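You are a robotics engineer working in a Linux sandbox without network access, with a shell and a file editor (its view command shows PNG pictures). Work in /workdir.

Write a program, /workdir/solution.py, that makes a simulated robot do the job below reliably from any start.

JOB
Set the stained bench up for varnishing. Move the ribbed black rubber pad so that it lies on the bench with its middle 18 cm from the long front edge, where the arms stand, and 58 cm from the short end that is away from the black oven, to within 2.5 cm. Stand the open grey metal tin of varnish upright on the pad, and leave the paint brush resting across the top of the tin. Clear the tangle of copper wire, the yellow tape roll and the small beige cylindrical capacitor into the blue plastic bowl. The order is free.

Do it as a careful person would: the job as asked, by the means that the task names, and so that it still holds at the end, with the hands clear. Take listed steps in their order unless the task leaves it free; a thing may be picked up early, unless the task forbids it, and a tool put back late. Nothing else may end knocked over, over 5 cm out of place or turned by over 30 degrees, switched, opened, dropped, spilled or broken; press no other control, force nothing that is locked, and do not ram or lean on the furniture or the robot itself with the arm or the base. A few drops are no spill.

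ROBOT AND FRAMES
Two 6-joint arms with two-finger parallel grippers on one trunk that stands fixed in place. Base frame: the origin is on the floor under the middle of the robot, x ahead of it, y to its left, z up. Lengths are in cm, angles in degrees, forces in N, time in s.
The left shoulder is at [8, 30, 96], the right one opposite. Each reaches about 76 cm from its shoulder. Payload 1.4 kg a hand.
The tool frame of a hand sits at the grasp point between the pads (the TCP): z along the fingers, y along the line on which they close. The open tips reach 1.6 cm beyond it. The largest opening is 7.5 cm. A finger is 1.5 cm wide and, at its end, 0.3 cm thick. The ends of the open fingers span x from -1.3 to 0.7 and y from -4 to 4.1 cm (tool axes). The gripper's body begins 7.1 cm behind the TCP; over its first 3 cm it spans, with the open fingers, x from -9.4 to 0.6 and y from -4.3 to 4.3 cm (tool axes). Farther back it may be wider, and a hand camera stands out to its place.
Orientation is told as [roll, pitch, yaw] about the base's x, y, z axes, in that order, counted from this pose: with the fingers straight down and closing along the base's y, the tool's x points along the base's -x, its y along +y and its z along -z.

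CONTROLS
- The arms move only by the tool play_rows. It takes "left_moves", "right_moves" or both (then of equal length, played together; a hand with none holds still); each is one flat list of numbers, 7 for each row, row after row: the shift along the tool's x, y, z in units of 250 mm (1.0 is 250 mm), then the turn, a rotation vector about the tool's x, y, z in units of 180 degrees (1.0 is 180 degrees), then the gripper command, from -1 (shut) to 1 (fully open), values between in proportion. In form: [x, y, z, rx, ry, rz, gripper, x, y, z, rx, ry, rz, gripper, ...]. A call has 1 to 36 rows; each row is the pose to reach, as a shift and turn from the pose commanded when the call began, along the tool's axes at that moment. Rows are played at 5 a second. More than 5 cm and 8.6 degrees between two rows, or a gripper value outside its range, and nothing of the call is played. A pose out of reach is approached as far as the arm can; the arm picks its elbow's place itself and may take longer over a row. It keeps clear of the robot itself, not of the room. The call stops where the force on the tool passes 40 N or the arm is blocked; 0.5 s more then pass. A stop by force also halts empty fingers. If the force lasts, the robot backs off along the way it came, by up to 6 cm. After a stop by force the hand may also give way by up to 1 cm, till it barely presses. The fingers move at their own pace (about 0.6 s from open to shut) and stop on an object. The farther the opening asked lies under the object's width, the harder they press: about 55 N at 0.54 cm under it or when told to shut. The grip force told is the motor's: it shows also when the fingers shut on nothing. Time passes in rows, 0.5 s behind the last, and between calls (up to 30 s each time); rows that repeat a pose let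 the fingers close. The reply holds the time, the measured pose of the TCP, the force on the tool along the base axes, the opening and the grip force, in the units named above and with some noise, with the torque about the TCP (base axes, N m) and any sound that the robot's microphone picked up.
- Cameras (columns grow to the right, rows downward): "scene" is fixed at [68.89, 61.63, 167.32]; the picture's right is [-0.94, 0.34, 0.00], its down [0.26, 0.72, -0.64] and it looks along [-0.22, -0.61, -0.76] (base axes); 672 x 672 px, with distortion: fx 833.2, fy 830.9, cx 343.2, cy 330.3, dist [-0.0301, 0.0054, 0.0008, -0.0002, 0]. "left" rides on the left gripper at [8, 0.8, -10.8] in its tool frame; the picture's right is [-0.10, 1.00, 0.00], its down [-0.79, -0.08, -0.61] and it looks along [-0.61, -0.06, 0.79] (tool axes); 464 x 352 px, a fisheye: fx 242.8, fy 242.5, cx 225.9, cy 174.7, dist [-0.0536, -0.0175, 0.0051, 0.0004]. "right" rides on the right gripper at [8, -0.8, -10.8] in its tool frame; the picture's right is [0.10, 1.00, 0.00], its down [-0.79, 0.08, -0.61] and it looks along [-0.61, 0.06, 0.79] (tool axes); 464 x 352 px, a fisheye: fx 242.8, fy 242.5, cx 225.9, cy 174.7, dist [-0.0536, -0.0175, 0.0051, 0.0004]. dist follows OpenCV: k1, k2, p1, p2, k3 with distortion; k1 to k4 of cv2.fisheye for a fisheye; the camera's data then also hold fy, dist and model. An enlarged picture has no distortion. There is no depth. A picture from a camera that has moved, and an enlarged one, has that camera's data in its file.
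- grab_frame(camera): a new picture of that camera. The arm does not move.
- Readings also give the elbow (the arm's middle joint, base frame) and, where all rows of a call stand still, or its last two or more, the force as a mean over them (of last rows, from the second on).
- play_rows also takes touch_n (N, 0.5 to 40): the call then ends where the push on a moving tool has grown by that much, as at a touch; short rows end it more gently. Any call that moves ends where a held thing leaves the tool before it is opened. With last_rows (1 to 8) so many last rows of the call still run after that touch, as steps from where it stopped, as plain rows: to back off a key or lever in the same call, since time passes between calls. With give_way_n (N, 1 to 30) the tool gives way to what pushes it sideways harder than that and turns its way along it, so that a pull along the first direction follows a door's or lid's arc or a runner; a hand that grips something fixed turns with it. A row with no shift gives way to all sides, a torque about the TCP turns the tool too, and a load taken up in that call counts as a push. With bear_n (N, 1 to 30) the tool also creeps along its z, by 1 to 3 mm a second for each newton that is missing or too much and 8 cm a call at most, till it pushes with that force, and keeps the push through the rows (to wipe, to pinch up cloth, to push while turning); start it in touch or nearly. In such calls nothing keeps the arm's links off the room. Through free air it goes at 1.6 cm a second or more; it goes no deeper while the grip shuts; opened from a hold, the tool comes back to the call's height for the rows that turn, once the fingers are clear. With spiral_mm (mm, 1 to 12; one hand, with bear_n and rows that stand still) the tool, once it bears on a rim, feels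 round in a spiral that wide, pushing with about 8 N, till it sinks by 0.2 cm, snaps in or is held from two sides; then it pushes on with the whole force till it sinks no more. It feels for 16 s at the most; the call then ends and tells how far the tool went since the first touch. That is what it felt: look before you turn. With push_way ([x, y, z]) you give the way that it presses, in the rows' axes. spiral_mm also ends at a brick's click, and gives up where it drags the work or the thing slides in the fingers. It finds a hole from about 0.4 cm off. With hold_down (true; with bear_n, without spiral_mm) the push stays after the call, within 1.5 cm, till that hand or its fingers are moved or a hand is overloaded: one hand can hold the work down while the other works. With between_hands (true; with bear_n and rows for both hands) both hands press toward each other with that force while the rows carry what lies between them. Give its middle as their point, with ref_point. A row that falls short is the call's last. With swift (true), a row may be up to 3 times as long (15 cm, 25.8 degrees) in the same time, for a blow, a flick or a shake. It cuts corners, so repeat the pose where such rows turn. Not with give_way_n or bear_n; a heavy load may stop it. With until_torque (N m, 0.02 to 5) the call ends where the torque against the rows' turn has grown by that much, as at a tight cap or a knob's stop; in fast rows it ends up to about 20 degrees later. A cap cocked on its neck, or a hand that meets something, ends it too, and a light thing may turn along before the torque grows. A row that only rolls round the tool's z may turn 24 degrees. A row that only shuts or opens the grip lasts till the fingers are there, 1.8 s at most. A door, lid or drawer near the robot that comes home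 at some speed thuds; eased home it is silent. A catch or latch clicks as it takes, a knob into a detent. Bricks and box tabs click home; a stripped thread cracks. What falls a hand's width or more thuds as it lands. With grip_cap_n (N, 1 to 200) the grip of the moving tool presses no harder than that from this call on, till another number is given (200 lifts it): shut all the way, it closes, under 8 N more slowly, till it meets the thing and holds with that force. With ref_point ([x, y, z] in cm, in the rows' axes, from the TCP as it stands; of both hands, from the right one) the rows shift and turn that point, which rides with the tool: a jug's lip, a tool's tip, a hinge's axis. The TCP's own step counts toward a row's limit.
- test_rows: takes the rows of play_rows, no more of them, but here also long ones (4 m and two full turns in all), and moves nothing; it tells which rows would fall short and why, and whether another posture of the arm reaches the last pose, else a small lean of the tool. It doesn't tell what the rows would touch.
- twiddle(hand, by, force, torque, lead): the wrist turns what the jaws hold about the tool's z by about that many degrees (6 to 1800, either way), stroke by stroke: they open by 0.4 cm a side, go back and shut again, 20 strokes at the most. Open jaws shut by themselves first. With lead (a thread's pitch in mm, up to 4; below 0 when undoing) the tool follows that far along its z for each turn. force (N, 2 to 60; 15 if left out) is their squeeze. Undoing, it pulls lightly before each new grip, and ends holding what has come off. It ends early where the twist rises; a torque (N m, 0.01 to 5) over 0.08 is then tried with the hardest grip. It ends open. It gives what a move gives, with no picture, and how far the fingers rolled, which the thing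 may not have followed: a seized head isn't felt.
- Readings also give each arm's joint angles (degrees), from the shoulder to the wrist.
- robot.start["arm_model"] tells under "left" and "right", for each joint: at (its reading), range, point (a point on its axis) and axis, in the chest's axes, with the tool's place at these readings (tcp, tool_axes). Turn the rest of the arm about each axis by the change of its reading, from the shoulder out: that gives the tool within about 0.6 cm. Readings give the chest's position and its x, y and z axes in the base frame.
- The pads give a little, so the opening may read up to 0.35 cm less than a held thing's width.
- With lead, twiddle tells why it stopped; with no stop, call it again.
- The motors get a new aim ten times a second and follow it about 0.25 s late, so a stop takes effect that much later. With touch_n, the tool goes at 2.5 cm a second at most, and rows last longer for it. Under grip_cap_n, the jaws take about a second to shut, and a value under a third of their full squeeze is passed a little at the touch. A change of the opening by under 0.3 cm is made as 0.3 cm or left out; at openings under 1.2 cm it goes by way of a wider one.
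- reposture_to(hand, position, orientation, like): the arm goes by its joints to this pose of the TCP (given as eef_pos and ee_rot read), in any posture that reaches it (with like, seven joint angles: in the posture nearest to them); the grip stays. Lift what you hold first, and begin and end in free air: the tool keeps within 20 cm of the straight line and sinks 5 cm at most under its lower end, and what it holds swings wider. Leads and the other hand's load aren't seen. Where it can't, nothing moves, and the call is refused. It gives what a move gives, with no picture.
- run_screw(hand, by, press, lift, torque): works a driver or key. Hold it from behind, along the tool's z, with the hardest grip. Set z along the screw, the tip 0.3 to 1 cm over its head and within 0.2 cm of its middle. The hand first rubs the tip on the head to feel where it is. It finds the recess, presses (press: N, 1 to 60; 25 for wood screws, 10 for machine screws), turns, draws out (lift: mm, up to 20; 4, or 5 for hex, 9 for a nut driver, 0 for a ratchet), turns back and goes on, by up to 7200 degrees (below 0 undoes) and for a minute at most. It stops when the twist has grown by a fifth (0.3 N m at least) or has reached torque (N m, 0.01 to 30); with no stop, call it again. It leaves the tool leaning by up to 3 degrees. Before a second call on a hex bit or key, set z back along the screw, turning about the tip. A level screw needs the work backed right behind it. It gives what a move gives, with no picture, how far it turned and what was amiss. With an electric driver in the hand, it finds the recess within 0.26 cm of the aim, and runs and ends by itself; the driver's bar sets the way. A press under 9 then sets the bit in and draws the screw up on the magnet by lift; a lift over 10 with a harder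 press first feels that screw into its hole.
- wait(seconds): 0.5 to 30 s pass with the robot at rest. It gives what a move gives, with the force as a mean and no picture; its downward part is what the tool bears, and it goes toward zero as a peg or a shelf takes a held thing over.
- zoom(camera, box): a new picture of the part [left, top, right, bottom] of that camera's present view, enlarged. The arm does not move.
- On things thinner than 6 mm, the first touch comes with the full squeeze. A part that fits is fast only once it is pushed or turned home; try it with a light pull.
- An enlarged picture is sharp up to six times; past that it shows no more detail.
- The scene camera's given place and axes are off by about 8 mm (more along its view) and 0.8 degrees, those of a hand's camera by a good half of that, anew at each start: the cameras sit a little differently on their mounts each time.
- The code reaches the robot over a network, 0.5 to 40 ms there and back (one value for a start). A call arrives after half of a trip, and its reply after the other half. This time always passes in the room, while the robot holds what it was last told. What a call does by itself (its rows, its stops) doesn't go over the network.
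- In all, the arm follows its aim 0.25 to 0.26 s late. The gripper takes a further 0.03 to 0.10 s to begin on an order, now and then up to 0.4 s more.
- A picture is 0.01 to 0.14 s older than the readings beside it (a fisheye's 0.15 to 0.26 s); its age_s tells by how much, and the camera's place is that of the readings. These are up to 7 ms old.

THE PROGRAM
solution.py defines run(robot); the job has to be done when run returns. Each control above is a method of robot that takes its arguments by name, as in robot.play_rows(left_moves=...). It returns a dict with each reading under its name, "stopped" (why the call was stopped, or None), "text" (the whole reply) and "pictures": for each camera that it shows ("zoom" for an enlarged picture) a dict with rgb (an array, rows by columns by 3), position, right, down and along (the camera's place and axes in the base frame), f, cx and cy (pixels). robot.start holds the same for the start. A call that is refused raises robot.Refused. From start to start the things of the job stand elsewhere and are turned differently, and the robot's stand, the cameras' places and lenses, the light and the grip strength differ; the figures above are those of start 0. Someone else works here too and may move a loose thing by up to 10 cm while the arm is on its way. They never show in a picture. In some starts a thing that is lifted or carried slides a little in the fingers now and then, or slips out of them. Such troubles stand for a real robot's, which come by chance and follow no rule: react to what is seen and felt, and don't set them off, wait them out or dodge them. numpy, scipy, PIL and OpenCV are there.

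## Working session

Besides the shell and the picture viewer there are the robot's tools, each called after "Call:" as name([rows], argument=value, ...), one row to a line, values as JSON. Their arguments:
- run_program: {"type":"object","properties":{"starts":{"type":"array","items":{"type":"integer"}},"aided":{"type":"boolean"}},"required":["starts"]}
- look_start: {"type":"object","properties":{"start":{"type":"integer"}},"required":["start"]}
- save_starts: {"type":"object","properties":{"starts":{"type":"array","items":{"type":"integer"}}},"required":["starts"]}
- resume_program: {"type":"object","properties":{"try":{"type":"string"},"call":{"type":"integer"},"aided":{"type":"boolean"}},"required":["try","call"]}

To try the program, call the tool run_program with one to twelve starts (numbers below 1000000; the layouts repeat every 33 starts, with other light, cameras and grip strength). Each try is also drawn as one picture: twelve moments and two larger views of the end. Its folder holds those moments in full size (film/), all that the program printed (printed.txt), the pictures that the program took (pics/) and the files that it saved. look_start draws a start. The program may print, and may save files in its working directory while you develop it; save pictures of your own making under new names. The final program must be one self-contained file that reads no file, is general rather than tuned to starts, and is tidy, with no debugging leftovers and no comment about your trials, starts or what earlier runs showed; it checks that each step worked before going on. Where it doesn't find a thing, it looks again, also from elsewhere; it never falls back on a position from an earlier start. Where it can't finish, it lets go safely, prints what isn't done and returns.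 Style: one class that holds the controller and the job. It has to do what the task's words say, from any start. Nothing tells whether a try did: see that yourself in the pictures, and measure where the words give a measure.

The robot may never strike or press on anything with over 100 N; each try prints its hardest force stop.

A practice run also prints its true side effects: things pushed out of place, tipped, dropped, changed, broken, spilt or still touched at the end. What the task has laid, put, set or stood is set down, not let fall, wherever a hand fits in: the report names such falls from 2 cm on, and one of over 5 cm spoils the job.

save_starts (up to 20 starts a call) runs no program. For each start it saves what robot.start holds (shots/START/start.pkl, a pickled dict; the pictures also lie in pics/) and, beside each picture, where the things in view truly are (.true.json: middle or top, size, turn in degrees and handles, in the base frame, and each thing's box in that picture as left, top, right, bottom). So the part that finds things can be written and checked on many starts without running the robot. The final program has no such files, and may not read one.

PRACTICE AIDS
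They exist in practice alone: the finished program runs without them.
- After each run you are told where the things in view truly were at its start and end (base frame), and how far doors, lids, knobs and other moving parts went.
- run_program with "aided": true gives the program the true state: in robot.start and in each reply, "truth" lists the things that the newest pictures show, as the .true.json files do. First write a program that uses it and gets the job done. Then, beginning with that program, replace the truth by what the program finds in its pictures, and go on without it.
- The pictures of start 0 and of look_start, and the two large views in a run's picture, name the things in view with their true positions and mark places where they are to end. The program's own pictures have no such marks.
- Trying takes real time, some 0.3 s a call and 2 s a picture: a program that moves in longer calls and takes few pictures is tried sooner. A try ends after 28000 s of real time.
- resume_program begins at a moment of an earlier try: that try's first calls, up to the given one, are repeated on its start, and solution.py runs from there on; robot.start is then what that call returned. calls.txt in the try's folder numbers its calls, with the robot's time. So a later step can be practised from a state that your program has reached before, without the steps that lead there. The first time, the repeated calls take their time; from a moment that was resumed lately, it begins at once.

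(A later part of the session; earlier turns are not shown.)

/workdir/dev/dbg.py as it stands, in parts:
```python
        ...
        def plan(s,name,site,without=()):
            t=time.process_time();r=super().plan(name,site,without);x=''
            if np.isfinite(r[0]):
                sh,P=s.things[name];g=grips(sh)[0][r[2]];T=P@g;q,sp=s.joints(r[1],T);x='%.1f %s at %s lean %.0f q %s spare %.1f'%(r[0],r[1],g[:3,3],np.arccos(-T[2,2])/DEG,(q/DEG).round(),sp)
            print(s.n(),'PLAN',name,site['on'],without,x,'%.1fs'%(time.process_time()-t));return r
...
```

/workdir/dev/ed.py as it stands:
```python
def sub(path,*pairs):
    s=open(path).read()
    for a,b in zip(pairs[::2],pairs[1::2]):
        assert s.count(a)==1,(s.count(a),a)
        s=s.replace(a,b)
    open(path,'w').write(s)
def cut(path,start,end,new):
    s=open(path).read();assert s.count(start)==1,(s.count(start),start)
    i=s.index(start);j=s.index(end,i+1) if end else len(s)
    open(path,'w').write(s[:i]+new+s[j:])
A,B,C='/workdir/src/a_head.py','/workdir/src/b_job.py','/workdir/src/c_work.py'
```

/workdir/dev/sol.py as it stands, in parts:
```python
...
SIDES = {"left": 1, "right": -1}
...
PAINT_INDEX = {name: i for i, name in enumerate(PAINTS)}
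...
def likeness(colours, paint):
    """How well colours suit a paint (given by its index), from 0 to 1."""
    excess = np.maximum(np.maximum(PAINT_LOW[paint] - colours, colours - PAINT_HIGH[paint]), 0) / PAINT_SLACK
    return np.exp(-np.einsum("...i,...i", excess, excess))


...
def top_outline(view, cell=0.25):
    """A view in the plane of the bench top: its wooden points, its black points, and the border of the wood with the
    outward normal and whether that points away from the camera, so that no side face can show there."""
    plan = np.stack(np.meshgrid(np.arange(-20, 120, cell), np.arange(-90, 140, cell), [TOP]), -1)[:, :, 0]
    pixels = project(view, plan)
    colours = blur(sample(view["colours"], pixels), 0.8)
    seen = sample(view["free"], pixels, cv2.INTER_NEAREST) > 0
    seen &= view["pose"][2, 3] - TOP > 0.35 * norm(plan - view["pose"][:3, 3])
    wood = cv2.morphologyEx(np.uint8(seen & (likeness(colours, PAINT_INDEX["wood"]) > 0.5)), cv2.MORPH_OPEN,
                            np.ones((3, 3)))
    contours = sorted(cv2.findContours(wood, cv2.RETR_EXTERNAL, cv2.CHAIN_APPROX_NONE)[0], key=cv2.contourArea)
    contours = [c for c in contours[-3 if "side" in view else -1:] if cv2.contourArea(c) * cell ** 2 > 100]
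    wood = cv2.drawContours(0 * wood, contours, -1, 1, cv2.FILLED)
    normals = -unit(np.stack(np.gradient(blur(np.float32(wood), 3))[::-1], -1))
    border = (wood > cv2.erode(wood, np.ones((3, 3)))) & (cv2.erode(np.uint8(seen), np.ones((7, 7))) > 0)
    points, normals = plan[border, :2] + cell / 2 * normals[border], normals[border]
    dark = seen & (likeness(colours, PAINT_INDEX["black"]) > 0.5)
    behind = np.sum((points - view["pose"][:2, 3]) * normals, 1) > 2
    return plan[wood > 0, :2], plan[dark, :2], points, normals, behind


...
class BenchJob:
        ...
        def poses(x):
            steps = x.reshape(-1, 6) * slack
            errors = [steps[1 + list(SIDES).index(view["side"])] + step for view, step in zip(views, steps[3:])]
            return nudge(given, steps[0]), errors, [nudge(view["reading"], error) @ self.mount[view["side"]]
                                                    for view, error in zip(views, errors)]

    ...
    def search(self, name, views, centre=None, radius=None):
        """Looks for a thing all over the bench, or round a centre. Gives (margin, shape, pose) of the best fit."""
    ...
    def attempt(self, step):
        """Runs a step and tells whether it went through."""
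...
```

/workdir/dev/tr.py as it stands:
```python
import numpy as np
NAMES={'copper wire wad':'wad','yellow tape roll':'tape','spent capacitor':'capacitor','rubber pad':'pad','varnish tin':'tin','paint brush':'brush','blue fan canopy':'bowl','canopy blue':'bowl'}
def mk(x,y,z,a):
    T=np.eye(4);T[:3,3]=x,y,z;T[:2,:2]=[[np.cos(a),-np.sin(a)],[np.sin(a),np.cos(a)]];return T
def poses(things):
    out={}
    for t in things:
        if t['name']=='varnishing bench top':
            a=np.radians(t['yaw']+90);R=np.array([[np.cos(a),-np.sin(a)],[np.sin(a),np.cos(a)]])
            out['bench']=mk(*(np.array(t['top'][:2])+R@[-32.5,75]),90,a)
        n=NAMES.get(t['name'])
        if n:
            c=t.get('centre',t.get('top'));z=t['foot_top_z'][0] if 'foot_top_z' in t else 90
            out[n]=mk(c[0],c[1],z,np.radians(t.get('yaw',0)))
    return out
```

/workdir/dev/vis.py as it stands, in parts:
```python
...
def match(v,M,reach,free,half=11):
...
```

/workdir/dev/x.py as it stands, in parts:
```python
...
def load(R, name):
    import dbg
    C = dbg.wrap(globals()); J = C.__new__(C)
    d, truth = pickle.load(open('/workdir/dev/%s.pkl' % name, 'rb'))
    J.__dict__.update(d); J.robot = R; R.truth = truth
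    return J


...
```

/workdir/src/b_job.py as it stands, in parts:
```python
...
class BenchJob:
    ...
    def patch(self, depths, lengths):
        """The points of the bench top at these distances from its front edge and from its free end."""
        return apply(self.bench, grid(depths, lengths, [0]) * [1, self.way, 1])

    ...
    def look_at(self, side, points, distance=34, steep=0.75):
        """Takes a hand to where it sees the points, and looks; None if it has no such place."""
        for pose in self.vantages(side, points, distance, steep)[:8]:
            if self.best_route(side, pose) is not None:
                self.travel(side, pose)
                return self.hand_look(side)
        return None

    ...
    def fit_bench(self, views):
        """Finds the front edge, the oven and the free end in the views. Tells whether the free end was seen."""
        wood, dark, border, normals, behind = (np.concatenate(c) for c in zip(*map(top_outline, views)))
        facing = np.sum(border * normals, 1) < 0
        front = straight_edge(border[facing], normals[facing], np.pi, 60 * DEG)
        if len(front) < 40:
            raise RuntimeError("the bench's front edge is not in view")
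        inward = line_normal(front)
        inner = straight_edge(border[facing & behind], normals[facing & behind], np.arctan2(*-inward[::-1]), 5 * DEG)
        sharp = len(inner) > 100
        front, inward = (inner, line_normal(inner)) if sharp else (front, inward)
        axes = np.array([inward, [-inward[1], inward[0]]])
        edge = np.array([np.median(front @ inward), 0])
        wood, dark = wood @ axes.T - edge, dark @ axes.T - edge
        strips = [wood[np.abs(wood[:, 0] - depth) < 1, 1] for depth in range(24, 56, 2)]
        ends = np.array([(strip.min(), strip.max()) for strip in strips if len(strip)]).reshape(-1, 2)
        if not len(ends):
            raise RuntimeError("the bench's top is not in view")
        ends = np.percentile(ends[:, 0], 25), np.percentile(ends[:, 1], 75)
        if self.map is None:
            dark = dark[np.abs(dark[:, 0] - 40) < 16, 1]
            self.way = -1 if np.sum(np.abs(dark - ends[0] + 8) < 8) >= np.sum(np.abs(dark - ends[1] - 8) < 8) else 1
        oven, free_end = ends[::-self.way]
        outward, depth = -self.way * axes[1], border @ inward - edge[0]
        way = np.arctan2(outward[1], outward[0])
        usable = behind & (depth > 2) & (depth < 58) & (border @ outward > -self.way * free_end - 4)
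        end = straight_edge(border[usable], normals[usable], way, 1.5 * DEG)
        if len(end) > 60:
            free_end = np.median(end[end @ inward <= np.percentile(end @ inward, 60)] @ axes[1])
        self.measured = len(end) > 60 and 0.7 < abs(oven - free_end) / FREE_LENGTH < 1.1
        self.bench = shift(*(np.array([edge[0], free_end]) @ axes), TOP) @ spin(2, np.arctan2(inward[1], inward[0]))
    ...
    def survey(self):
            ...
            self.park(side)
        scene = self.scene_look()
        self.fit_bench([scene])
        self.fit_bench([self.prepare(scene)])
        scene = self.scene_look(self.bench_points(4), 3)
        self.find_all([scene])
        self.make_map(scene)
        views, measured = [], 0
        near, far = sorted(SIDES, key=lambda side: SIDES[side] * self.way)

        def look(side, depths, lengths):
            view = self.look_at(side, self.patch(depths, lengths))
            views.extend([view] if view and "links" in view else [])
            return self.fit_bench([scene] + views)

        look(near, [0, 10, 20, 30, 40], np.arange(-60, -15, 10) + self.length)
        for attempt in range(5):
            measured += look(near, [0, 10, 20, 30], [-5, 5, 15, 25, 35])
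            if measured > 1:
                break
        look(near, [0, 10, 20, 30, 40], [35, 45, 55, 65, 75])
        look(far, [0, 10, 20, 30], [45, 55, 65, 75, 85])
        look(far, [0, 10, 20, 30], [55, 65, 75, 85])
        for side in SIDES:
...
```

View /workdir/dev/a.png

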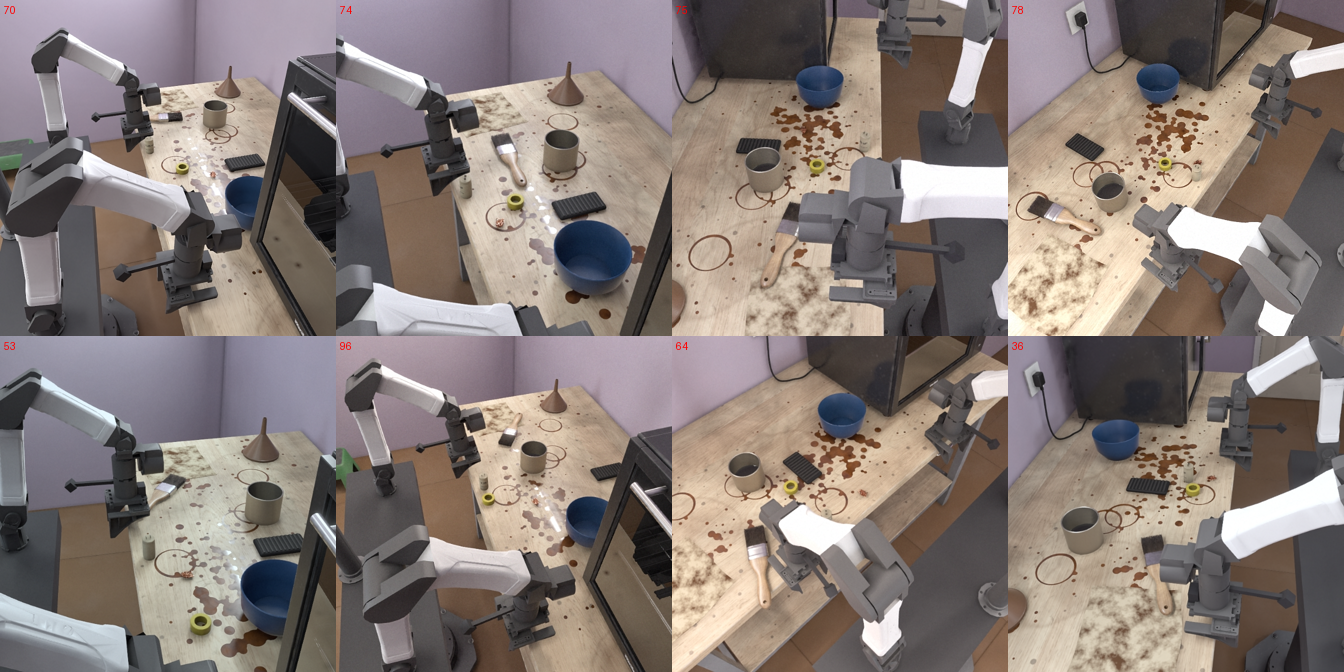

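```bash
cd /workdir && cat build.sh; sed -n '66,$p' dev/dbg.py; python3 - <<'E'
import sys;sys.path.insert(0,'dev')
from ed import *
sub(A,'''    """A view in the plane of the bench top: its wooden points, its black points, and the border of the wood with the
    outward normal and whether that points away from the camera, so that no side face can show there."""''',
'''    """A view in the plane of the bench top: its wooden points; some of all its points and whether they are black; the
    border of the wood, with the outward normal and whether that points away from the camera (no side face shows there)."""''',
'''    dark = seen & (likeness(colours, PAINT_INDEX["black"]) > 0.5)
''','''    dark = likeness(colours[seen][::13], PAINT_INDEX["black"]) > 0.5
''',
'return plan[wood > 0, :2], plan[dark, :2], points, normals, behind','return plan[wood > 0, :2], plan[seen, :2][::13], dark, points, normals, behind')
sub(B,'wood, dark, border, normals, behind =','wood, seen, dark, border, normals, behind =',
'wood, dark = wood @ axes.T - edge, dark @ axes.T - edge','wood, seen = wood @ axes.T - edge, seen @ axes.T - edge',
'''        if self.map is None:
            dark = dark[np.abs(dark[:, 0] - 40) < 16, 1]
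            self.way = -1 if np.sum(np.abs(dark - ends[0] + 8) < 8) >= np.sum(np.abs(dark - ends[1] - 8) < 8) else 1
''','''        beyond = [dark[(np.abs(seen - [40, middle]) < [16, 7]).all(1)] for middle in (ends[0] - 9, ends[1] + 9)]
        right, left = ((zone.sum() + 20) / (len(zone) + 60) for zone in beyond)  # out of sight counts as a third black
        self.way = -1 if right >= left else 1
''',
'''        near, far = sorted(SIDES, key=lambda side: SIDES[side] * self.way)

        def look(side, depths, lengths):
            view = self.look_at(side, self.patch(depths, lengths))''','''
        def look(towards, depths, lengths):
            view = self.look_at("left" if towards == self.way else "right", self.patch(depths, lengths))''',
'''        look(near, [0, 10, 20, 30, 40], np.arange(-60, -15, 10) + self.length)''','''        near, far = -1, 1  # the hands on the side of the free end and of the oven
        look(near, [0, 10, 20, 30, 40], np.arange(-60, -15, 10) + self.length)''')
E
grep -n "def survey" -A36 src/b_job.py
```

```text
#!/bin/bash
# usage: build.sh [dev tail]
cd /workdir
cat src/a_head.py src/b_job.py src/c_work.py > dev/sol.py
cp dev/sol.py solution.py
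if [ -n "$1" ]; then cat dev/$1.py >> solution.py; fi
        def hand_look(s,side):
            v=super().hand_look(side);e=s.error[side]
            print(s.n(),'look',side,'cam',v['pose'][:3,3].round(),'%d/%d'%v.get('fit',(0,0)),'' if 'links' in v else 'NOT REGISTERED','err',e[:3],e[3:]/DEG);return v
        def register_by_things(s,v,side):
            e=s.error[side];super().register_by_things(v,side);print('     by things',(s.error[side]-e)[:3])
        def fit_mount_(s,v):
            r=super().fit_mount(v);d=between(inverse(s.mount[v['side']]),inverse(r[1]));print('   mount',v['side'],'%.2f'%r[0],d[:3],d[3:]/DEG);return r
        def search(s,name,views,*a,**k):
            t=time.process_time();r=super().search(name,views,*a,**k)
            if not a: print(s.n(),'search',name,'%.2f'%r[0],r[1],None if r[2] is None else r[2][:3,3],'%.1fs'%(time.process_time()-t))
            return r
    return Dbg
468:    def survey(self):
469-        """Measures the bench and the cameras, and finds the things."""
470-        for side in SIDES:
471-            self.park(side)
472-        scene = self.scene_look()
473-        self.fit_bench([scene])
474-        self.fit_bench([self.prepare(scene)])
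475-        scene = self.scene_look(self.bench_points(4), 3)
476-        self.find_all([scene])
477-        self.make_map(scene)
478-        views, measured = [], 0
479-
480-        def look(towards, depths, lengths):
481-            view = self.look_at("left" if towards == self.way else "right", self.patch(depths, lengths))
482-            views.extend([view] if view and "links" in view else [])
483-            return self.fit_bench([scene] + views)
484-
485-        near, far = -1, 1  # the hands on the side of the free end and of the oven
486-        look(near, [0, 10, 20, 30, 40], np.arange(-60, -15, 10) + self.length)
487-        for attempt in range(5):
488-            measured += look(near, [0, 10, 20, 30], [-5, 5, 15, 25, 35])
489-            if measured > 1:
490-                break
491-        look(near, [0, 10, 20, 30, 40], [35, 45, 55, 65, 75])
492-        look(far, [0, 10, 20, 30], [45, 55, 65, 75, 85])
493-        look(far, [0, 10, 20, 30], [55, 65, 75, 85])
494-        for side in SIDES:
495-            fits = [self.fit_mount(view) for view in views if view["side"] == side]
496-            steps = [between(self.mount[side], mount) for rating, mount in fits if rating > SHAPES["fingers"]["sure"]]
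497-            self.mount[side] = nudge(self.mount[side], np.median(steps, axis=0) if steps else np.zeros(6))
498-        self.adjust(views)
499-        scene["pose"] = self.scene_pose
500-        if not self.fit_bench([scene] + views):
501-            raise RuntimeError("the bench's edges could not be measured")
502-        self.find_all([scene] + views)
503-        self.make_map(scene)
504-
```

```bash
cd /workdir && cat dev/rec.py; ls dev/*.py | tr '\n' ' '
```

```text
import sys, pickle, time, traceback
sys.path.insert(0, '/workdir/dev')
import tr
np.set_printoptions(precision=2, suppress=True, linewidth=200)


class Rec:
    def __init__(s, robot):
        s.robot, s.start, s.Refused, s.log = robot, robot.start, robot.Refused, [('start', {}, robot.start)]
        s.truth = tr.poses(robot.start.get('truth', []))

    def __getattr__(s, n):
        def call(**k):
            r = getattr(s.robot, n)(**k)
            s.log.append((n, k, r))
            s.truth.update(tr.poses(r.get('truth', [])))
            return r
        return call


def run(robot):
    R = Rec(robot)
    real = sys.stdout
    sys.stdout = open('out.txt', 'w', buffering=1)
    t = time.process_time()
    try:
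        import dbg
        J = dbg.wrap(globals())(R)
        J.main()
    except Exception:
        traceback.print_exc(file=sys.stdout)
        print(traceback.format_exc()[-600:], file=real)
    finally:
        pickle.dump(R.log, open('log.pkl', 'wb'))
        print('cpu %.0f calls %d' % (time.process_time() - t, len(R.log)))
        sys.stdout = real
        lines = [l[:110] for l in open('out.txt') if 'Setback' in l or 'Not done' in l or 'is set up' in l or l.startswith('cpu') or 'Error' in l]
        print(''.join(lines if len(lines) < 9 else lines[:5] + ['...\n'] + lines[-3:]))
dev/core.py dev/dbg.py dev/e1.py dev/e2.py dev/ed.py dev/kin.py dev/lg.py dev/mont.py dev/rec.py dev/rep.py dev/sim.py dev/sol.py dev/t1.py dev/t10.py dev/t11.py dev/t12.py dev/t13.py dev/t14.py dev/t15.py dev/t16.py dev/t17.py dev/t18.py dev/t19.py dev/t2.py dev/t20.py dev/t21.py dev/t22.py dev/t23.py dev/t24.py dev/t25.py dev/t26.py dev/t27.py dev/t28.py dev/t29.py dev/t3.py dev/t30.py dev/t31.py dev/t32.py dev/t33.py dev/t34.py dev/t35.py dev/t36.py dev/t37.py dev/t38.py dev/t4.py dev/t40.py dev/t5.py dev/t6.py dev/t7.py dev/t8.py dev/t9.py dev/tab.py dev/tr.py dev/vis.py dev/x.py dev/x_drag.py dev/x_head.py dev/x_pinch.py dev/x_push.py dev/x_save.py dev/x_scratch.py 
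```

```bash
cd /workdir && python3 - <<'E'
import sys;sys.path.insert(0,'dev')
from ed import *
sub(B,'''        def look(towards, depths, lengths):
            view = self.look_at("left" if towards == self.way else "right", self.patch(depths, lengths))''',
'''        def look(by_oven, depths, lengths):
            view = self.look_at("left" if by_oven == (self.way > 0) else "right", self.patch(depths, lengths))''',
'''        near, far = -1, 1  # the hands on the side of the free end and of the oven
''','')
s=open(B).read().replace('look(near, ','look(False, ').replace('look(far, ','look(True, ');open(B,'w').write(s)
open('dev/sur.py','w').write(open('dev/rec.py').read()+"\n\nBenchJob.work = lambda s: any(s.attempt(s.survey) for _ in range(3))\n")
E
for r in 025_start202 025_start211 026_start214 026_start217 026_start263 026_start218; do echo == $r; grep "goal err\|^   pad\|track pad\|place.*low 90" runs/$r/out.txt | tail -7 | cut -c1-100; done
```

```text
== 025_start202
   pad [-0.3   0.46  0.  ] 360
#144 track pad 0.08 0.29 terr [-0.37  0.46  0.  ]
#148 track pad 0.45 0.27 terr [0.06 0.41 0.  ]
#159 place 1.3 [52.96 11.65 90.72] lean 46 tilt 0 low 90.4 room 2.1
#175 track pad 0.53 0.25 terr [-0.34  0.47  0.  ]
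goal err [ 0.14 -0.37  0.  ] length 94.5
   pad [-0.15  0.49  0.  ] 360
== 025_start211
   pad [0.33 0.18 0.  ] 179
#149 track pad 0.13 0.29 terr [0.33 0.19 0.  ]
#153 track pad 0.02 0.29 terr [0.33 0.18 0.  ]
#162 place 1.1 [48.15 17.12 90.72] lean 40 tilt 0 low 90.4 room 2.0
#180 track pad 0.71 0.27 terr [0.31 0.26 0.  ]
goal err [0.37 0.14 0.  ] length 94.5
   pad [0.36 0.38 0.  ] 179
== 026_start214
   pad [-0.38 -0.02  0.  ] 179
#167 track pad 0.14 0.29 terr [-0.48 -0.04  0.  ]
#171 track pad 0.15 0.27 terr [-0.59 -0.04  0.  ]
#187 place 0.7 [47.8   6.05 90.72] lean 37 tilt 0 low 90.4 room 2.5
#203 track pad 0.75 0.28 terr [-0.35  0.03  0.  ]
goal err [ 0.01 -0.93  0.  ] length 94.5
   pad [-0.28  0.04  0.  ] 179
== 026_start217
   pad [0.55 1.27 0.  ] 359
#248 track pad 0.07 0.23 terr [0.58 1.27 0.  ]
#252 track pad 0.21 0.19 terr [0.59 1.21 0.  ]
#262 place 0.7 [48.71 -3.38 90.72] lean 25 tilt 0 low 90.4 room 2.1
#276 track pad 0.16 0.19 terr [0.48 1.24 0.  ]
goal err [ 0.89 -0.39  0.  ] length 94.5
   pad [0.46 1.2  0.  ] 0
== 026_start263
#200 track pad 2.38 0.03 terr [ 0.04 -0.27  0.  ]
#204 track pad 0.14 0.25 terr [-0.02 -0.26  0.  ]
#208 track pad 0.18 0.24 terr [ 0.06 -0.27  0.  ]
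#216 place 1.3 [48.28 25.23 90.72] lean 46 tilt 0 low 90.4 room 2.0
#231 track pad 1.13 0.24 terr [ 0.36 -0.24  0.  ]
goal err [ 0.51 -1.76  0.  ] length 94.5
   pad [ 0.2  -0.23  0.  ] 180
== 026_start218
   pad [ 0.6 -0.6  0. ] 179
#132 track pad 0.08 0.27 terr [ 0.57 -0.61  0.  ]
#136 track pad 0.01 0.27 terr [ 0.57 -0.6   0.  ]
#147 place 1.3 [53.58 10.88 90.72] lean 46 tilt 0 low 90.4 room 2.1
#165 track pad 0.60 0.25 terr [ 0.82 -0.57  0.  ]
goal err [ 0.8 -1.1  0. ] length 94.5
   pad [ 0.74 -0.57  0.  ] 180
```

```bash
cd /workdir && cat > dev/t41.py <<'E'
import sys,glob,re,pickle;sys.path.insert(0,'/workdir/dev')
import numpy as np,tr
np.set_printoptions(precision=2,suppress=True)
R=[]
for d in sorted(sum([glob.glob('/workdir/runs/%s*'%p) for p in sys.argv[1:]],[])):
    try: t=open(d+'/out.txt').read()
    except: continue
    m=re.search(r'goal err \[(.*?)\].*\n((?:   .*\n)+)',t)
    if not m: continue
    L=pickle.load(open(d+'/log.pkl','rb'));T={}
    for n,k,r in L[:36]:
        for a,b in tr.poses(r.get('truth',[])).items(): T.setdefault(a,b)
    g=np.array(m[1].split(),float)[:2];P=[];E=[]
    for l in m[2].split('\n'):
        x=re.match(r'   (\w+) \[(.*?)\]',l)
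        if x and x[1] in T and x[1]!='wad':
            e=np.array(x[2].split(),float)[:2]
            if np.hypot(*e)<4: P.append(T[x[1]][:2,3]);E.append(e)
    P=np.array(P)@[1,1j];E=np.array(E)@[1,1j];G=(T['bench']@[18,-58,0,1])[:2]@[1,1j]
    c=np.linalg.lstsq(np.c_[np.ones(len(P)),P-G],E,rcond=None)[0]
    u=T['bench'][:2,0]@[1,1j];loc=(g@[1,1j]-c[0])/u
    print(d[-12:],'local goal err %5.2f %5.2f  scale %5.2f%% -> %5.2f  rest %5.2f  yaw %.2f'%(loc.real,loc.imag,100*c[1].real,58*c[1].real,loc.imag-58*c[1].real,c[1].imag*57.3),np.array(L[0][2]['pictures']['scene']['position']).round())
    R.append([loc.real,loc.imag,58*c[1].real,loc.imag-58*c[1].real])
print(np.mean(R,0),np.std(R,0))
E
python3 dev/t41.py 022 023 024 025 026
```

```text
/023_start12 local goal err -0.03  0.07  scale  0.01% ->  0.01  rest  0.06  yaw 1.07 [ 88. -37. 177.]
/023_start14 local goal err  0.12  0.20  scale  1.82% ->  1.06  rest -0.85  yaw -0.28 [ 54.  93. 163.]
s/023_start2 local goal err -0.23  0.46  scale  1.34% ->  0.77  rest -0.32  yaw -0.24 [ 10.  51. 168.]
s/023_start3 local goal err  0.13 -0.33  scale  0.92% ->  0.53  rest -0.86  yaw 0.11 [ 33.  77. 153.]
/023_start30 local goal err  0.09 -0.47  scale  0.35% ->  0.20  rest -0.68  yaw -0.44 [ 25. -45. 176.]
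/023_start32 local goal err  0.53 -1.60  scale -1.30% -> -0.75  rest -0.85  yaw 0.09 [ 70.  65. 169.]
/024_start11 local goal err -0.10  0.27  scale  0.34% ->  0.20  rest  0.07  yaw -0.37 [ 49.  63. 177.]
/024_start17 local goal err  0.11 -0.12  scale -0.28% -> -0.16  rest  0.04  yaw -0.04 [ 63.  59. 170.]
/024_start30 local goal err  0.09 -0.43  scale  0.33% ->  0.19  rest -0.62  yaw -0.47 [ 25. -45. 176.]
/024_start32 local goal err  0.50 -1.54  scale -1.30% -> -0.76  rest -0.78  yaw 0.10 [ 70.  65. 169.]
025_start202 local goal err  0.36 -0.76  scale -0.42% -> -0.24  rest -0.52  yaw 0.08 [ 81.  62. 166.]
025_start204 local goal err -0.01  0.30  scale  1.52% ->  0.88  rest -0.58  yaw -0.87 [ 74.  98. 188.]
025_start207 local goal err  0.17 -0.55  scale  0.66% ->  0.39  rest -0.94  yaw -0.19 [ 51.  51. 173.]
025_start208 local goal err -0.26 -0.01  scale  0.84% ->  0.49  rest -0.50  yaw -0.28 [ 13. -49. 164.]
025_start211 local goal err  0.07 -0.09  scale  0.79% ->  0.46  rest -0.55  yaw 0.05 [ 53. 120. 175.]
025_start230 local goal err  0.28 -0.90  scale -0.02% -> -0.01  rest -0.89  yaw 0.29 [ 79.  92. 190.]
026_start200 local goal err -0.10 -0.19  scale  0.69% ->  0.40  rest -0.58  yaw -0.11 [ 62.  99. 182.]
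026_start205 local goal err -0.18  0.42  scale  1.26% ->  0.73  rest -0.30  yaw -0.77 [ 32.  42. 183.]
026_start213 local goal err  0.04  0.06  scale -0.15% -> -0.09  rest  0.15  yaw 0.51 [ 74.  63. 162.]
026_start214 local goal err  0.36 -1.00  scale  0.10% ->  0.06  rest -1.06  yaw -0.63 [ 78.  34. 178.]
026_start216 local goal err -0.17 21.45  scale  0.55% ->  0.32  rest 21.13  yaw 0.80 [ 70. -66. 176.]
026_start217 local goal err  0.28 -1.49  scale -2.52% -> -1.46  rest -0.02  yaw -0.40 [ 77.  61. 163.]
026_start218 local goal err  0.17 -0.32  scale -0.51% -> -0.29  rest -0.03  yaw 0.56 [ 61. 105. 185.]
026_start263 local goal err  0.44 -1.40  scale -1.17% -> -0.68  rest -0.72  yaw -0.17 [ 72.  53. 179.]
[0.11 0.5  0.09 0.41] [0.22 4.41 0.58 4.34]
```

```bash
cd /workdir && python3 - <<'E'
import sys;sys.path.insert(0,'dev')
from ed import *
sub(A,'''    points, normals = plan[border, :2] + cell / 2 * normals[border], normals[border]
''','''    points, normals = plan[border, :2] + 1.6 * cell * normals[border], normals[border]  # blur eats into the wood
''')
E
./build.sh sur; sed -n '/#216 Setback/,/#330/p' runs/026_start216/out.txt | grep -v "settle\|search\|^   " | cut -c1-140 | head -60
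```

```text
#216 Setback: the pad is not where it was
#219 INSPECT
#232 look right cam [ 48. -49. 122.] 66/68  err [-0.13 -0.35  0.07] [ 0.31  0.27 -1.52]
#232 in bowl {'capacitor', 'wad', 'tape'}
#237 look left cam [ 39.  -2. 121.] 107/108  err [-0.31 -0.42  1.34] [ 2.8  -3.45  0.43]
#242 look right cam [ 39. -25. 122.] 112/113  err [-0.01 -0.62  0.07] [-0.17  2.63 -1.56]
#245 look right cam [ 39. -20. 112.] 83/83  err [-0.09 -0.36  0.15] [-0.43  0.7  -1.81]
goal err [-0.22 21.    0.  ] length 94.5
#245 PLAN pad bench () 9.4 right at [3.75 0.16 1.75] lean 49 q [-2. 50. 54. 61. 47. 71.] spare 3.2 0.0s
#249 look right cam [ 54. -25. 100.] 47/51  err [0.19 0.08 0.12] [-0.83  0.01 -1.15]
#249 track pad 13.75 -0.01 terr [ 0.06 -0.33  0.  ]
#249 PLAN pad bench ()  0.1s
#249 PLAN pad bench ('brush',)  0.1s
#249 PLAN pad bench ('tin',)  0.1s
#249 PLAN pad bench ()  0.1s
#249 PLAN pad bench ()  0.1s
#249 PLAN pad bench ()  0.1s
#249 STROKE ('pad',) 6.3 (array([ 7.76, -1.95]), 'lean 40 spare 1.8')
#253 look right cam [ 61. -51. 105.] 117/120  err [-0.02 -0.02 -0.47] [ 1.08  1.09 -1.38]
#253 track pad 0.20 0.28 terr [ 0.16 -0.27  0.  ]
#260 look right cam [ 56. -50. 107.] 72/73  err [-0.1  -0.34 -0.4 ] [ 1.03  0.92 -1.59]
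#260 track pad None -0.06 terr [ 2.61 -0.97  0.  ]
#261 track pad 2.85 0.28 terr [ 0.28 -0.34  0.  ]
#261 STROKE ('pad',) 2.9 (array([ 7.71, -2.43]), 'lean 40 spare 4.9')
#265 look right cam [ 55. -49. 107.] 53/54  err [-0.09 -0.28 -0.3 ] [ 0.92  0.76 -1.5 ]
#265 track pad 0.16 -0.00 terr [ 0.21 -0.3   0.  ]
#272 look right cam [ 51. -48. 106.] 41/41  err [-0.17 -0.28 -0.34] [ 0.73  0.65 -1.63]
#272 track pad None -0.21 terr [ 2.65 -0.6   0.  ]
#273 track pad None -0.24 terr [ 2.65 -0.6   0.  ]
#273 STROKE ('pad',) 3.4 (array([ 7.89, -1.34]), 'lean 40 spare 7.4')
#277 look right cam [ 55. -49. 107.] 55/55  err [-0.1  -0.09 -0.33] [ 0.96  0.96 -1.41]
#277 track pad None -0.16 terr [ 2.65 -0.6   0.  ]
#278 track pad None -0.09 terr [ 2.65 -0.6   0.  ]
#278 Setback: the pad is not where it was
#281 INSPECT
goal err [-0.22 21.    0.  ] length 94.5
#291 PLAN pad bench () 4.3 right at [-5.32  0.08  1.79] lean 46 q [-15.   5. 123.   5.  -4.  -4.] spare 15.5 0.2s
#295 look right cam [ 30. -38. 100.] 85/87  err [-0.31 -0.34 -0.31] [ 1.13  1.1  -2.13]
#295 track pad 0.27 0.25 terr [-0.16 -0.37  0.  ]
#299 look right cam [ 32. -39.  97.] 73/76  err [-0.29 -0.28 -0.34] [ 1.21  1.09 -2.06]
#299 track pad 0.24 0.24 terr [ 0.06 -0.4   0.  ]
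#308 look right cam [ 33. -39.  96.] 82/83  err [-0.31 -0.24 -0.44] [ 1.16  1.25 -2.08]
#308 fit_held 0 [0. 0. 0.] [0. 0. 0.]
#308 place 1.3 [ 47.55 -12.01  90.72] lean 46 tilt 0 low 90.4 room 2.1
#314 look right cam [ 28. -12.  96.] 37/40  err [-0.37 -0.72 -0.28] [-0.77  0.3  -1.6 ]
#315 fit_held 3.2516753528394027 [1.53 0.09 0.58] [ 0.32 15.96 -1.04]
#315 Setback: no room to set the pad down
#315 Setback: no room to set the pad down
#320 INSPECT
```

Call:
run_program(starts=[70,74,75,78,53,96,64,216], aided=true)

```text
start 70: the program ran to its end; ended at 60 s after 33 calls; force stops 0; side effects: none; picture: runs/030_start70/film.png
truly, at the start (base frame, cm): copper wire wad middle [53.7, 2.4, 90.5], turned 107.0 degrees; canopy blue top [57.8, -15.8, 90.4], turned -155.0 degrees; yellow tape roll middle [45.3, 7.4, 90.9], turned -54.0 degrees; spent capacitor middle [37.2, 20.1, 92.7], turned -2.0 degrees; rubber pad middle [65.6, 5.7, 90.7], turned 180.0 degrees; varnishing bench top top [67.3, -5.0, 90.0], turned -90.0 degrees; varnish tin middle [65.0, 32.7, 93.7], turned 124.0 degrees; paint brush middle [43.1, 40.9, 90.8], turned -8.0 degrees; left varnishing bench drawer middle [54.6, 27.9, 77.8], slid to 0.0 (shut 0.0, open 41.5); right varnishing bench drawer middle [54.6, -37.9, 77.8], slid to 0.0 (shut 0.0, open 41.5); blue fan canopy middle [57.8, -15.8, 94.0], turned -155.0 degrees; cotton rag middle [51.7, 55.2, 90.1], its own corners [[63.0, 46.3, 90.1], [60.8, 65.9, 90.1], [41.1, 63.8, 90.1], [43.3, 44.2, 90.1]], 100% lying open; drying oven door middle [53.8, -47.1, 114.4], turned to -0.0 degrees (shut 0.0, open 88.0)
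truly, at the end (base frame, cm): copper wire wad middle [53.7, 2.4, 90.5], turned 107.0 degrees; canopy blue top [57.8, -15.8, 90.4], turned -155.0 degrees; yellow tape roll middle [45.3, 7.4, 90.9], turned -54.0 degrees; spent capacitor middle [37.2, 20.1, 92.7], turned -2.0 degrees; rubber pad middle [65.6, 5.7, 90.7], turned 180.0 degrees; varnishing bench top top [67.3, -5.0, 90.0], turned -90.0 degrees; varnish tin middle [65.0, 32.7, 93.7], turned 124.0 degrees; paint brush middle [43.1, 40.9, 90.8], turned -8.0 degrees; blue fan canopy middle [57.8, -15.8, 94.0], turned -155.0 degrees
truly, parts that move: left varnishing bench drawer slides from 0 (shut) to 415 (open) mm: 0 at the start, 0 to 0 on the way, 0 at the end; right varnishing bench drawer slides from 0 (shut) to 415 (open) mm: 0 at the start, 0 to 0 on the way, 0 at the end; drying oven door turns from 0 (shut) to 88 (open) degrees: -0 at the start, -0 to -0 on the way, -0 at the end
cpu 26 calls 34

start 74: the program ran to its end; ended at 63 s after 33 calls; force stops 0; side effects: none; picture: runs/030_start74/film.png
truly, at the start (base frame, cm): copper wire wad middle [41.8, 8.9, 90.5], turned 72.0 degrees; canopy blue top [54.7, -9.6, 90.4], turned -138.0 degrees; yellow tape roll middle [47.5, 14.1, 90.9], turned -155.0 degrees; spent capacitor middle [37.2, 20.9, 92.7], turned -109.0 degrees; rubber pad middle [61.4, 8.4, 90.7], turned 180.0 degrees; varnishing bench top top [67.3, -5.0, 90.0], turned -90.0 degrees; varnish tin middle [64.2, 25.7, 93.7], turned -40.0 degrees; paint brush middle [51.8, 30.3, 90.8], turned 87.0 degrees; left varnishing bench drawer middle [54.6, 27.9, 77.8], slid to 0.0 (shut 0.0, open 41.5); right varnishing bench drawer middle [54.6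, -37.9, 77.8], slid to 0.0 (shut 0.0, open 41.5); blue fan canopy middle [54.7, -9.6, 94.0], turned -138.0 degrees; cotton rag middle [51.7, 55.2, 90.1], its own corners [[63.0, 46.3, 90.1], [60.8, 65.9, 90.1], [41.1, 63.8, 90.1], [43.3, 44.2, 90.1]], 100% lying open; drying oven door middle [53.8, -47.1, 114.4], turned to -0.0 degrees (shut 0.0, open 88.0)
truly, at the end (base frame, cm): copper wire wad middle [41.8, 8.9, 90.5], turned 72.0 degrees; canopy blue top [54.7, -9.6, 90.4], turned -138.0 degrees; yellow tape roll middle [47.5, 14.1, 90.9], turned -155.0 degrees; spent capacitor middle [37.2, 20.9, 92.7], turned -109.0 degrees; rubber pad middle [61.4, 8.4, 90.7], turned 180.0 degrees; varnishing bench top top [67.3, -5.0, 90.0], turned -90.0 degrees; varnish tin middle [64.2, 25.7, 93.7], turned -40.0 degrees; paint brush middle [51.8, 30.3, 90.8], turned 87.0 degrees; blue fan canopy middle [54.7, -9.6, 94.0], turned -138.0 degrees; drying oven door middle [53.8, -47.1, 114.4], turned to -0.0 degrees (shut 0.0, open 88.0)
truly, parts that move: left varnishing bench drawer slides from 0 (shut) to 415 (open) mm: 0 at the start, 0 to 0 on the way, 0 at the end; right varnishing bench drawer slides from 0 (shut) to 415 (open) mm: 0 at the start, 0 to 0 on the way, 0 at the end; drying oven door turns from 0 (shut) to 88 (open) degrees: -0 at the start, -0 to -0 on the way, -0 at the end; drying oven timer dial turns from 0 (shut) to 270 (open) degrees: 0 at the start, 0 to 0 on the way, 0 at the end
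cpu 16 calls 34

start 75: the program ran to its end; ended at 64 s after 34 calls; force stops 0; side effects: none; picture: runs/030_start75/film.png
truly, at the start (base frame, cm): copper wire wad middle [53.1, -25.0, 90.5], turned 124.0 degrees; canopy blue top [49.6, -41.4, 90.4], turned -52.0 degrees; yellow tape roll middle [47.2, -9.4, 90.9], turned -133.0 degrees; spent capacitor middle [34.7, -18.0, 92.7], turned 138.0 degrees; rubber pad middle [64.6, -16.5, 90.7], turned 180.0 degrees; varnishing bench top top [62.3, -30.0, 90.0], turned -90.0 degrees; varnish tin middle [59.9, -4.4, 93.7], turned 135.0 degrees; paint brush middle [52.0, 14.5, 90.9], turned -101.0 degrees; cotton rag middle [46.7, 30.2, 90.1], its own corners [[58.0, 21.3, 90.1], [55.8, 40.9, 90.1], [36.1, 38.8, 90.1], [38.3, 19.2, 90.1]], 100% lying open; blue fan canopy middle [49.6, -41.4, 94.0], turned -52.0 degrees; drying oven door middle [48.8, -72.1, 114.4], turned to -0.0 degrees (shut 0.0, open 88.0); right varnishing bench drawer middle [49.6, -62.9, 77.8], slid to 0.0 (shut 0.0, open 41.5); left varnishing bench drawer middle [49.6, 2.9, 77.8], slid to 0.0 (shut 0.0, open 41.5)
truly, at the end (base frame, cm): copper wire wad middle [53.1, -25.0, 90.5], turned 124.0 degrees; canopy blue top [49.6, -41.4, 90.4], turned -52.0 degrees; yellow tape roll middle [47.2, -9.4, 90.9], turned -133.0 degrees; spent capacitor middle [34.7, -18.0, 92.7], turned 138.0 degrees; rubber pad middle [64.6, -16.5, 90.7], turned 180.0 degrees; varnishing bench top top [62.3, -30.0, 90.0], turned -90.0 degrees; varnish tin middle [59.9, -4.4, 93.7], turned 135.0 degrees; paint brush middle [52.0, 14.5, 90.9], turned -101.0 degrees; blue fan canopy middle [49.6, -41.4, 94.0], turned -52.0 degrees
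truly, parts that move: drying oven door turns from 0 (shut) to 88 (open) degrees: -0 at the start, -0 to -0 on the way, -0 at the end; right varnishing bench drawer slides from 0 (shut) to 415 (open) mm: 0 at the start, 0 to 0 on the way, 0 at the end; left varnishing bench drawer slides from 0 (shut) to 415 (open) mm: 0 at the start, 0 to 0 on the way, 0 at the end
cpu 27 calls 35

start 78: the program ran to its end; ended at 53 s after 33 calls; force stops 0; side effects: none; picture: runs/030_start78/film.png
truly, at the start (base frame, cm): copper wire wad middle [46.1, -0.8, 90.5], turned 84.0 degrees; canopy blue top [74.3, -19.4, 90.4], turned -95.0 degrees; yellow tape roll middle [54.2, 5.5, 90.9], turned 101.0 degrees; spent capacitor middle [43.9, 4.0, 92.7], turned -5.0 degrees; rubber pad middle [79.8, 14.0, 90.7], turned 180.0 degrees; varnishing bench top top [72.3, -10.0, 90.0], turned -90.0 degrees; varnish tin middle [60.2, 23.5, 93.7], turned 17.0 degrees; paint brush middle [67.1, 35.6, 90.8], turned 10.0 degrees; left varnishing bench drawer middle [59.6, 22.9, 77.8], slid to 0.0 (shut 0.0, open 41.5); cotton rag middle [56.7, 50.2, 90.1], its own corners [[68.0, 41.3, 90.1], [65.8, 60.9, 90.1], [46.1, 58.8, 90.1], [48.3, 39.2, 90.1]], 100% lying open; right varnishing bench drawer middle [59.6, -42.9, 77.8], slid to 0.0 (shut 0.0, open 41.5); drying oven door middle [58.8, -52.1, 114.4], turned to -0.0 degrees (shut 0.0, open 88.0)
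truly, at the end (base frame, cm): copper wire wad middle [46.1, -0.8, 90.5], turned 84.0 degrees; canopy blue top [74.3, -19.4, 90.4], turned -95.0 degrees; yellow tape roll middle [54.2, 5.5, 90.9], turned 101.0 degrees; spent capacitor middle [43.9, 4.0, 92.7], turned -5.0 degrees; rubber pad middle [79.8, 14.0, 90.7], turned 180.0 degrees; varnishing bench top top [72.3, -10.0, 90.0], turned -90.0 degrees; varnish tin middle [60.2, 23.5, 93.7], turned 17.0 degrees; paint brush middle [67.1, 35.6, 90.8], turned 10.0 degrees; blue fan canopy middle [74.3, -19.4, 94.0], turned -95.0 degrees; drying oven door middle [58.8, -52.1, 114.4], turned to -0.0 degrees (shut 0.0, open 88.0); right varnishing bench drawer middle [59.6, -42.9, 77.8], slid to 0.0 (shut 0.0, open 41.5)
truly, parts that move: left varnishing bench drawer slides from 0 (shut) to 415 (open) mm: 0 at the start, 0 to 0 on the way, 0 at the end; right varnishing bench drawer slides from 0 (shut) to 415 (open) mm: 0 at the start, 0 to 0 on the way, 0 at the end; drying oven door turns from 0 (shut) to 88 (open) degrees: -0 at the start, -0 to -0 on the way, -0 at the end
cpu 26 calls 34

start 53: the program ran to its end; ended at 58 s after 33 calls; force stops 0; side effects: none; picture: runs/030_start53/film.png
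truly, at the start (base frame, cm): copper wire wad middle [45.6, 6.3, 90.5], turned 5.0 degrees; canopy blue top [60.7, -7.5, 90.4], turned -177.0 degrees; yellow tape roll middle [45.6, -7.6, 90.9], turned -87.0 degrees; spent capacitor middle [38.6, 14.1, 92.7], turned -168.0 degrees; rubber pad middle [69.3, 11.8, 90.7], turned 180.0 degrees; varnishing bench top top [67.3, -5.0, 90.0], turned -90.0 degrees; varnish tin middle [69.3, 24.7, 93.7], turned 81.0 degrees; paint brush middle [44.4, 37.4, 90.8], turned 50.0 degrees; left varnishing bench drawer middle [54.6, 27.9, 77.8], slid to 0.0 (shut 0.0, open 41.5); right varnishing bench drawer middle [54.6, -37.9, 77.8], slid to 0.0 (shut 0.0, open 41.5); cotton rag middle [51.7, 55.2, 90.1], its own corners [[63.0, 46.3, 90.1], [60.8, 65.9, 90.1], [41.1, 63.8, 90.1], [43.3, 44.2, 90.1]], 100% lying open; blue fan canopy middle [60.7, -7.5, 94.0], turned -177.0 degrees; drying oven door middle [53.8, -47.1, 114.4], turned to -0.0 degrees (shut 0.0, open 88.0)
truly, at the end (base frame, cm): copper wire wad middle [45.6, 6.3, 90.5], turned 5.0 degrees; canopy blue top [60.7, -7.5, 90.4], turned -177.0 degrees; yellow tape roll middle [45.6, -7.6, 90.9], turned -87.0 degrees; spent capacitor middle [38.6, 14.1, 92.7], turned -168.0 degrees; rubber pad middle [69.3, 11.8, 90.7], turned 180.0 degrees; varnishing bench top top [67.3, -5.0, 90.0], turned -90.0 degrees; varnish tin middle [69.3, 24.7, 93.7], turned 81.0 degrees; paint brush middle [44.4, 37.4, 90.8], turned 50.0 degrees; blue fan canopy middle [60.7, -7.5, 94.0], turned -177.0 degrees; drying oven door middle [53.8, -47.1, 114.4], turned to -0.0 degrees (shut 0.0, open 88.0)
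truly, parts that move: left varnishing bench drawer slides from 0 (shut) to 415 (open) mm: 0 at the start, 0 to 0 on the way, 0 at the end; right varnishing bench drawer slides from 0 (shut) to 415 (open) mm: 0 at the start, 0 to 0 on the way, 0 at the end; drying oven door turns from 0 (shut) to 88 (open) degrees: -0 at the start, -0 to -0 on the way, -0 at the end; drying oven timer dial turns from 0 (shut) to 270 (open) degrees: 0 at the start, 0 to 0 on the way, 0 at the end
cpu 23 calls 34

start 96: the program ran to its end; ended at 61 s after 33 calls; force stops 0; side effects: none; picture: runs/030_start96/film.png
truly, at the start (base frame, cm): copper wire wad middle [51.8, 4.7, 90.5], turned 110.0 degrees; canopy blue top [62.1, -11.2, 90.4], turned -171.0 degrees; yellow tape roll middle [37.8, 10.1, 90.9], turned 38.0 degrees; spent capacitor middle [38.0, 16.4, 92.7], turned 16.0 degrees; rubber pad middle [81.1, 10.3, 90.7], turned 180.0 degrees; varnishing bench top top [67.3, -5.0, 90.0], turned -90.0 degrees; varnish tin middle [57.3, 22.0, 93.7], turned -71.0 degrees; paint brush middle [57.1, 44.5, 90.9], turned -125.0 degrees; left varnishing bench drawer middle [54.6, 27.9, 77.8], slid to 0.0 (shut 0.0, open 41.5); right varnishing bench drawer middle [54.6, -37.9, 77.8], slid to 0.0 (shut 0.0, open 41.5); cotton rag middle [51.7, 55.2, 90.1], its own corners [[63.0, 46.3, 90.1], [60.8, 65.9, 90.1], [41.1, 63.8, 90.1], [43.3, 44.2, 90.1]], 100% lying open; blue fan canopy middle [62.1, -11.2, 94.0], turned -171.0 degrees; drying oven door middle [53.8, -47.1, 114.4], turned to -0.0 degrees (shut 0.0, open 88.0)
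truly, at the end (base frame, cm): copper wire wad middle [51.8, 4.7, 90.5], turned 110.0 degrees; canopy blue top [62.1, -11.2, 90.4], turned -171.0 degrees; yellow tape roll middle [37.8, 10.1, 90.9], turned 38.0 degrees; spent capacitor middle [38.0, 16.4, 92.7], turned 16.0 degrees; rubber pad middle [81.1, 10.3, 90.7], turned 180.0 degrees; varnishing bench top top [67.3, -5.0, 90.0], turned -90.0 degrees; varnish tin middle [57.3, 22.0, 93.7], turned -71.0 degrees; paint brush middle [57.1, 44.5, 90.9], turned -125.0 degrees; blue fan canopy middle [62.1, -11.2, 94.0], turned -171.0 degrees
truly, parts that move: left varnishing bench drawer slides from 0 (shut) to 415 (open) mm: 0 at the start, 0 to 0 on the way, 0 at the end; right varnishing bench drawer slides from 0 (shut) to 415 (open) mm: 0 at the start, 0 to 0 on the way, 0 at the end; drying oven door turns from 0 (shut) to 88 (open) degrees: -0 at the start, -0 to -0 on the way, -0 at the end; drying oven timer dial turns from 0 (shut) to 270 (open) degrees: 0 at the start, 0 to 0 on the way, 0 at the end
cpu 15 calls 34

start 64: the program ran to its end; ended at 65 s after 34 calls; force stops 0; side effects: none; picture: runs/030_start64/film.png
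truly, at the start (base frame, cm): copper wire wad middle [39.6, 2.9, 90.5], turned -162.0 degrees; canopy blue top [62.6, -11.3, 90.4], turned -101.0 degrees; yellow tape roll middle [55.1, 16.5, 90.9], turned -65.0 degrees; spent capacitor middle [39.5, 16.8, 92.7], turned -35.0 degrees; rubber pad middle [58.6, 9.3, 90.7], turned 180.0 degrees; varnishing bench top top [67.3, -5.0, 90.0], turned -90.0 degrees; varnish tin middle [66.1, 23.1, 93.7], turned 113.0 degrees; paint brush middle [42.4, 37.3, 90.8], turned -29.0 degrees; left varnishing bench drawer middle [54.6, 27.9, 77.8], slid to 0.0 (shut 0.0, open 41.5); right varnishing bench drawer middle [54.6, -37.9, 77.8], slid to 0.0 (shut 0.0, open 41.5); cotton rag middle [51.7, 55.2, 90.1], its own corners [[63.0, 46.3, 90.1], [60.8, 65.9, 90.1], [41.1, 63.8, 90.1], [43.3, 44.2, 90.1]], 100% lying open; blue fan canopy middle [62.6, -11.3, 94.0], turned -101.0 degrees; drying oven door middle [53.8, -47.1, 114.4], turned to -0.0 degrees (shut 0.0, open 88.0)
truly, at the end (base frame, cm): copper wire wad middle [39.6, 2.9, 90.5], turned -162.0 degrees; canopy blue top [62.6, -11.3, 90.4], turned -101.0 degrees; yellow tape roll middle [55.1, 16.5, 90.9], turned -65.0 degrees; spent capacitor middle [39.5, 16.8, 92.7], turned -35.0 degrees; rubber pad middle [58.6, 9.3, 90.7], turned 180.0 degrees; varnishing bench top top [67.3, -5.0, 90.0], turned -90.0 degrees; varnish tin middle [66.1, 23.1, 93.7], turned 113.0 degrees; paint brush middle [42.4, 37.3, 90.8], turned -29.0 degrees; blue fan canopy middle [62.6, -11.3, 94.0], turned -101.0 degrees; drying oven door middle [53.8, -47.1, 114.4], turned to -0.0 degrees (shut 0.0, open 88.0)
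truly, parts that move: left varnishing bench drawer slides from 0 (shut) to 415 (open) mm: 0 at the start, 0 to 0 on the way, 0 at the end; right varnishing bench drawer slides from 0 (shut) to 415 (open) mm: 0 at the start, 0 to 0 on the way, 0 at the end; drying oven door turns from 0 (shut) to 88 (open) degrees: -0 at the start, -0 to -0 on the way, -0 at the end
cpu 16 calls 35

start 216: the program ran to its end; ended at 62 s after 33 calls; force stops 0; side effects: none; picture: runs/030_start216/film.png
truly, at the start (base frame, cm): copper wire wad middle [39.4, -51.8, 90.5], turned -110.0 degrees; canopy blue top [53.4, -50.2, 90.4], turned -107.0 degrees; yellow tape roll middle [47.5, -35.9, 90.9], turned 141.0 degrees; spent capacitor middle [51.0, -24.5, 92.7], turned 108.0 degrees; rubber pad middle [73.3, -40.4, 90.7], turned 180.0 degrees; varnishing bench top top [62.3, -50.0, 90.0], turned -90.0 degrees; varnish tin middle [67.5, -24.1, 93.7], turned 103.0 degrees; paint brush middle [59.1, -3.7, 90.8], turned 9.0 degrees; cotton rag middle [46.7, 10.2, 90.1], its own corners [[58.0, 1.3, 90.1], [55.8, 20.9, 90.1], [36.1, 18.8, 90.1], [38.3, -0.8, 90.1]], 100% lying open; blue fan canopy middle [53.4, -50.2, 94.0], turned -107.0 degrees
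truly, at the end (base frame, cm): copper wire wad middle [39.4, -51.8, 90.5], turned -110.0 degrees; canopy blue top [53.4, -50.2, 90.4], turned -107.0 degrees; yellow tape roll middle [47.5, -35.9, 90.9], turned 141.0 degrees; spent capacitor middle [51.0, -24.5, 92.7], turned 108.0 degrees; rubber pad middle [73.3, -40.4, 90.7], turned 180.0 degrees; varnishing bench top top [62.3, -50.0, 90.0], turned -90.0 degrees; varnish tin middle [67.5, -24.1, 93.7], turned 103.0 degrees; paint brush middle [59.1, -3.7, 90.8], turned 9.0 degrees; blue fan canopy middle [53.4, -50.2, 94.0], turned -107.0 degrees
truly, parts that move: left varnishing bench drawer slides from 0 (shut) to 415 (open) mm: 0 at the start, 0 to 0 on the way, 0 at the end
cpu 16 calls 34
```

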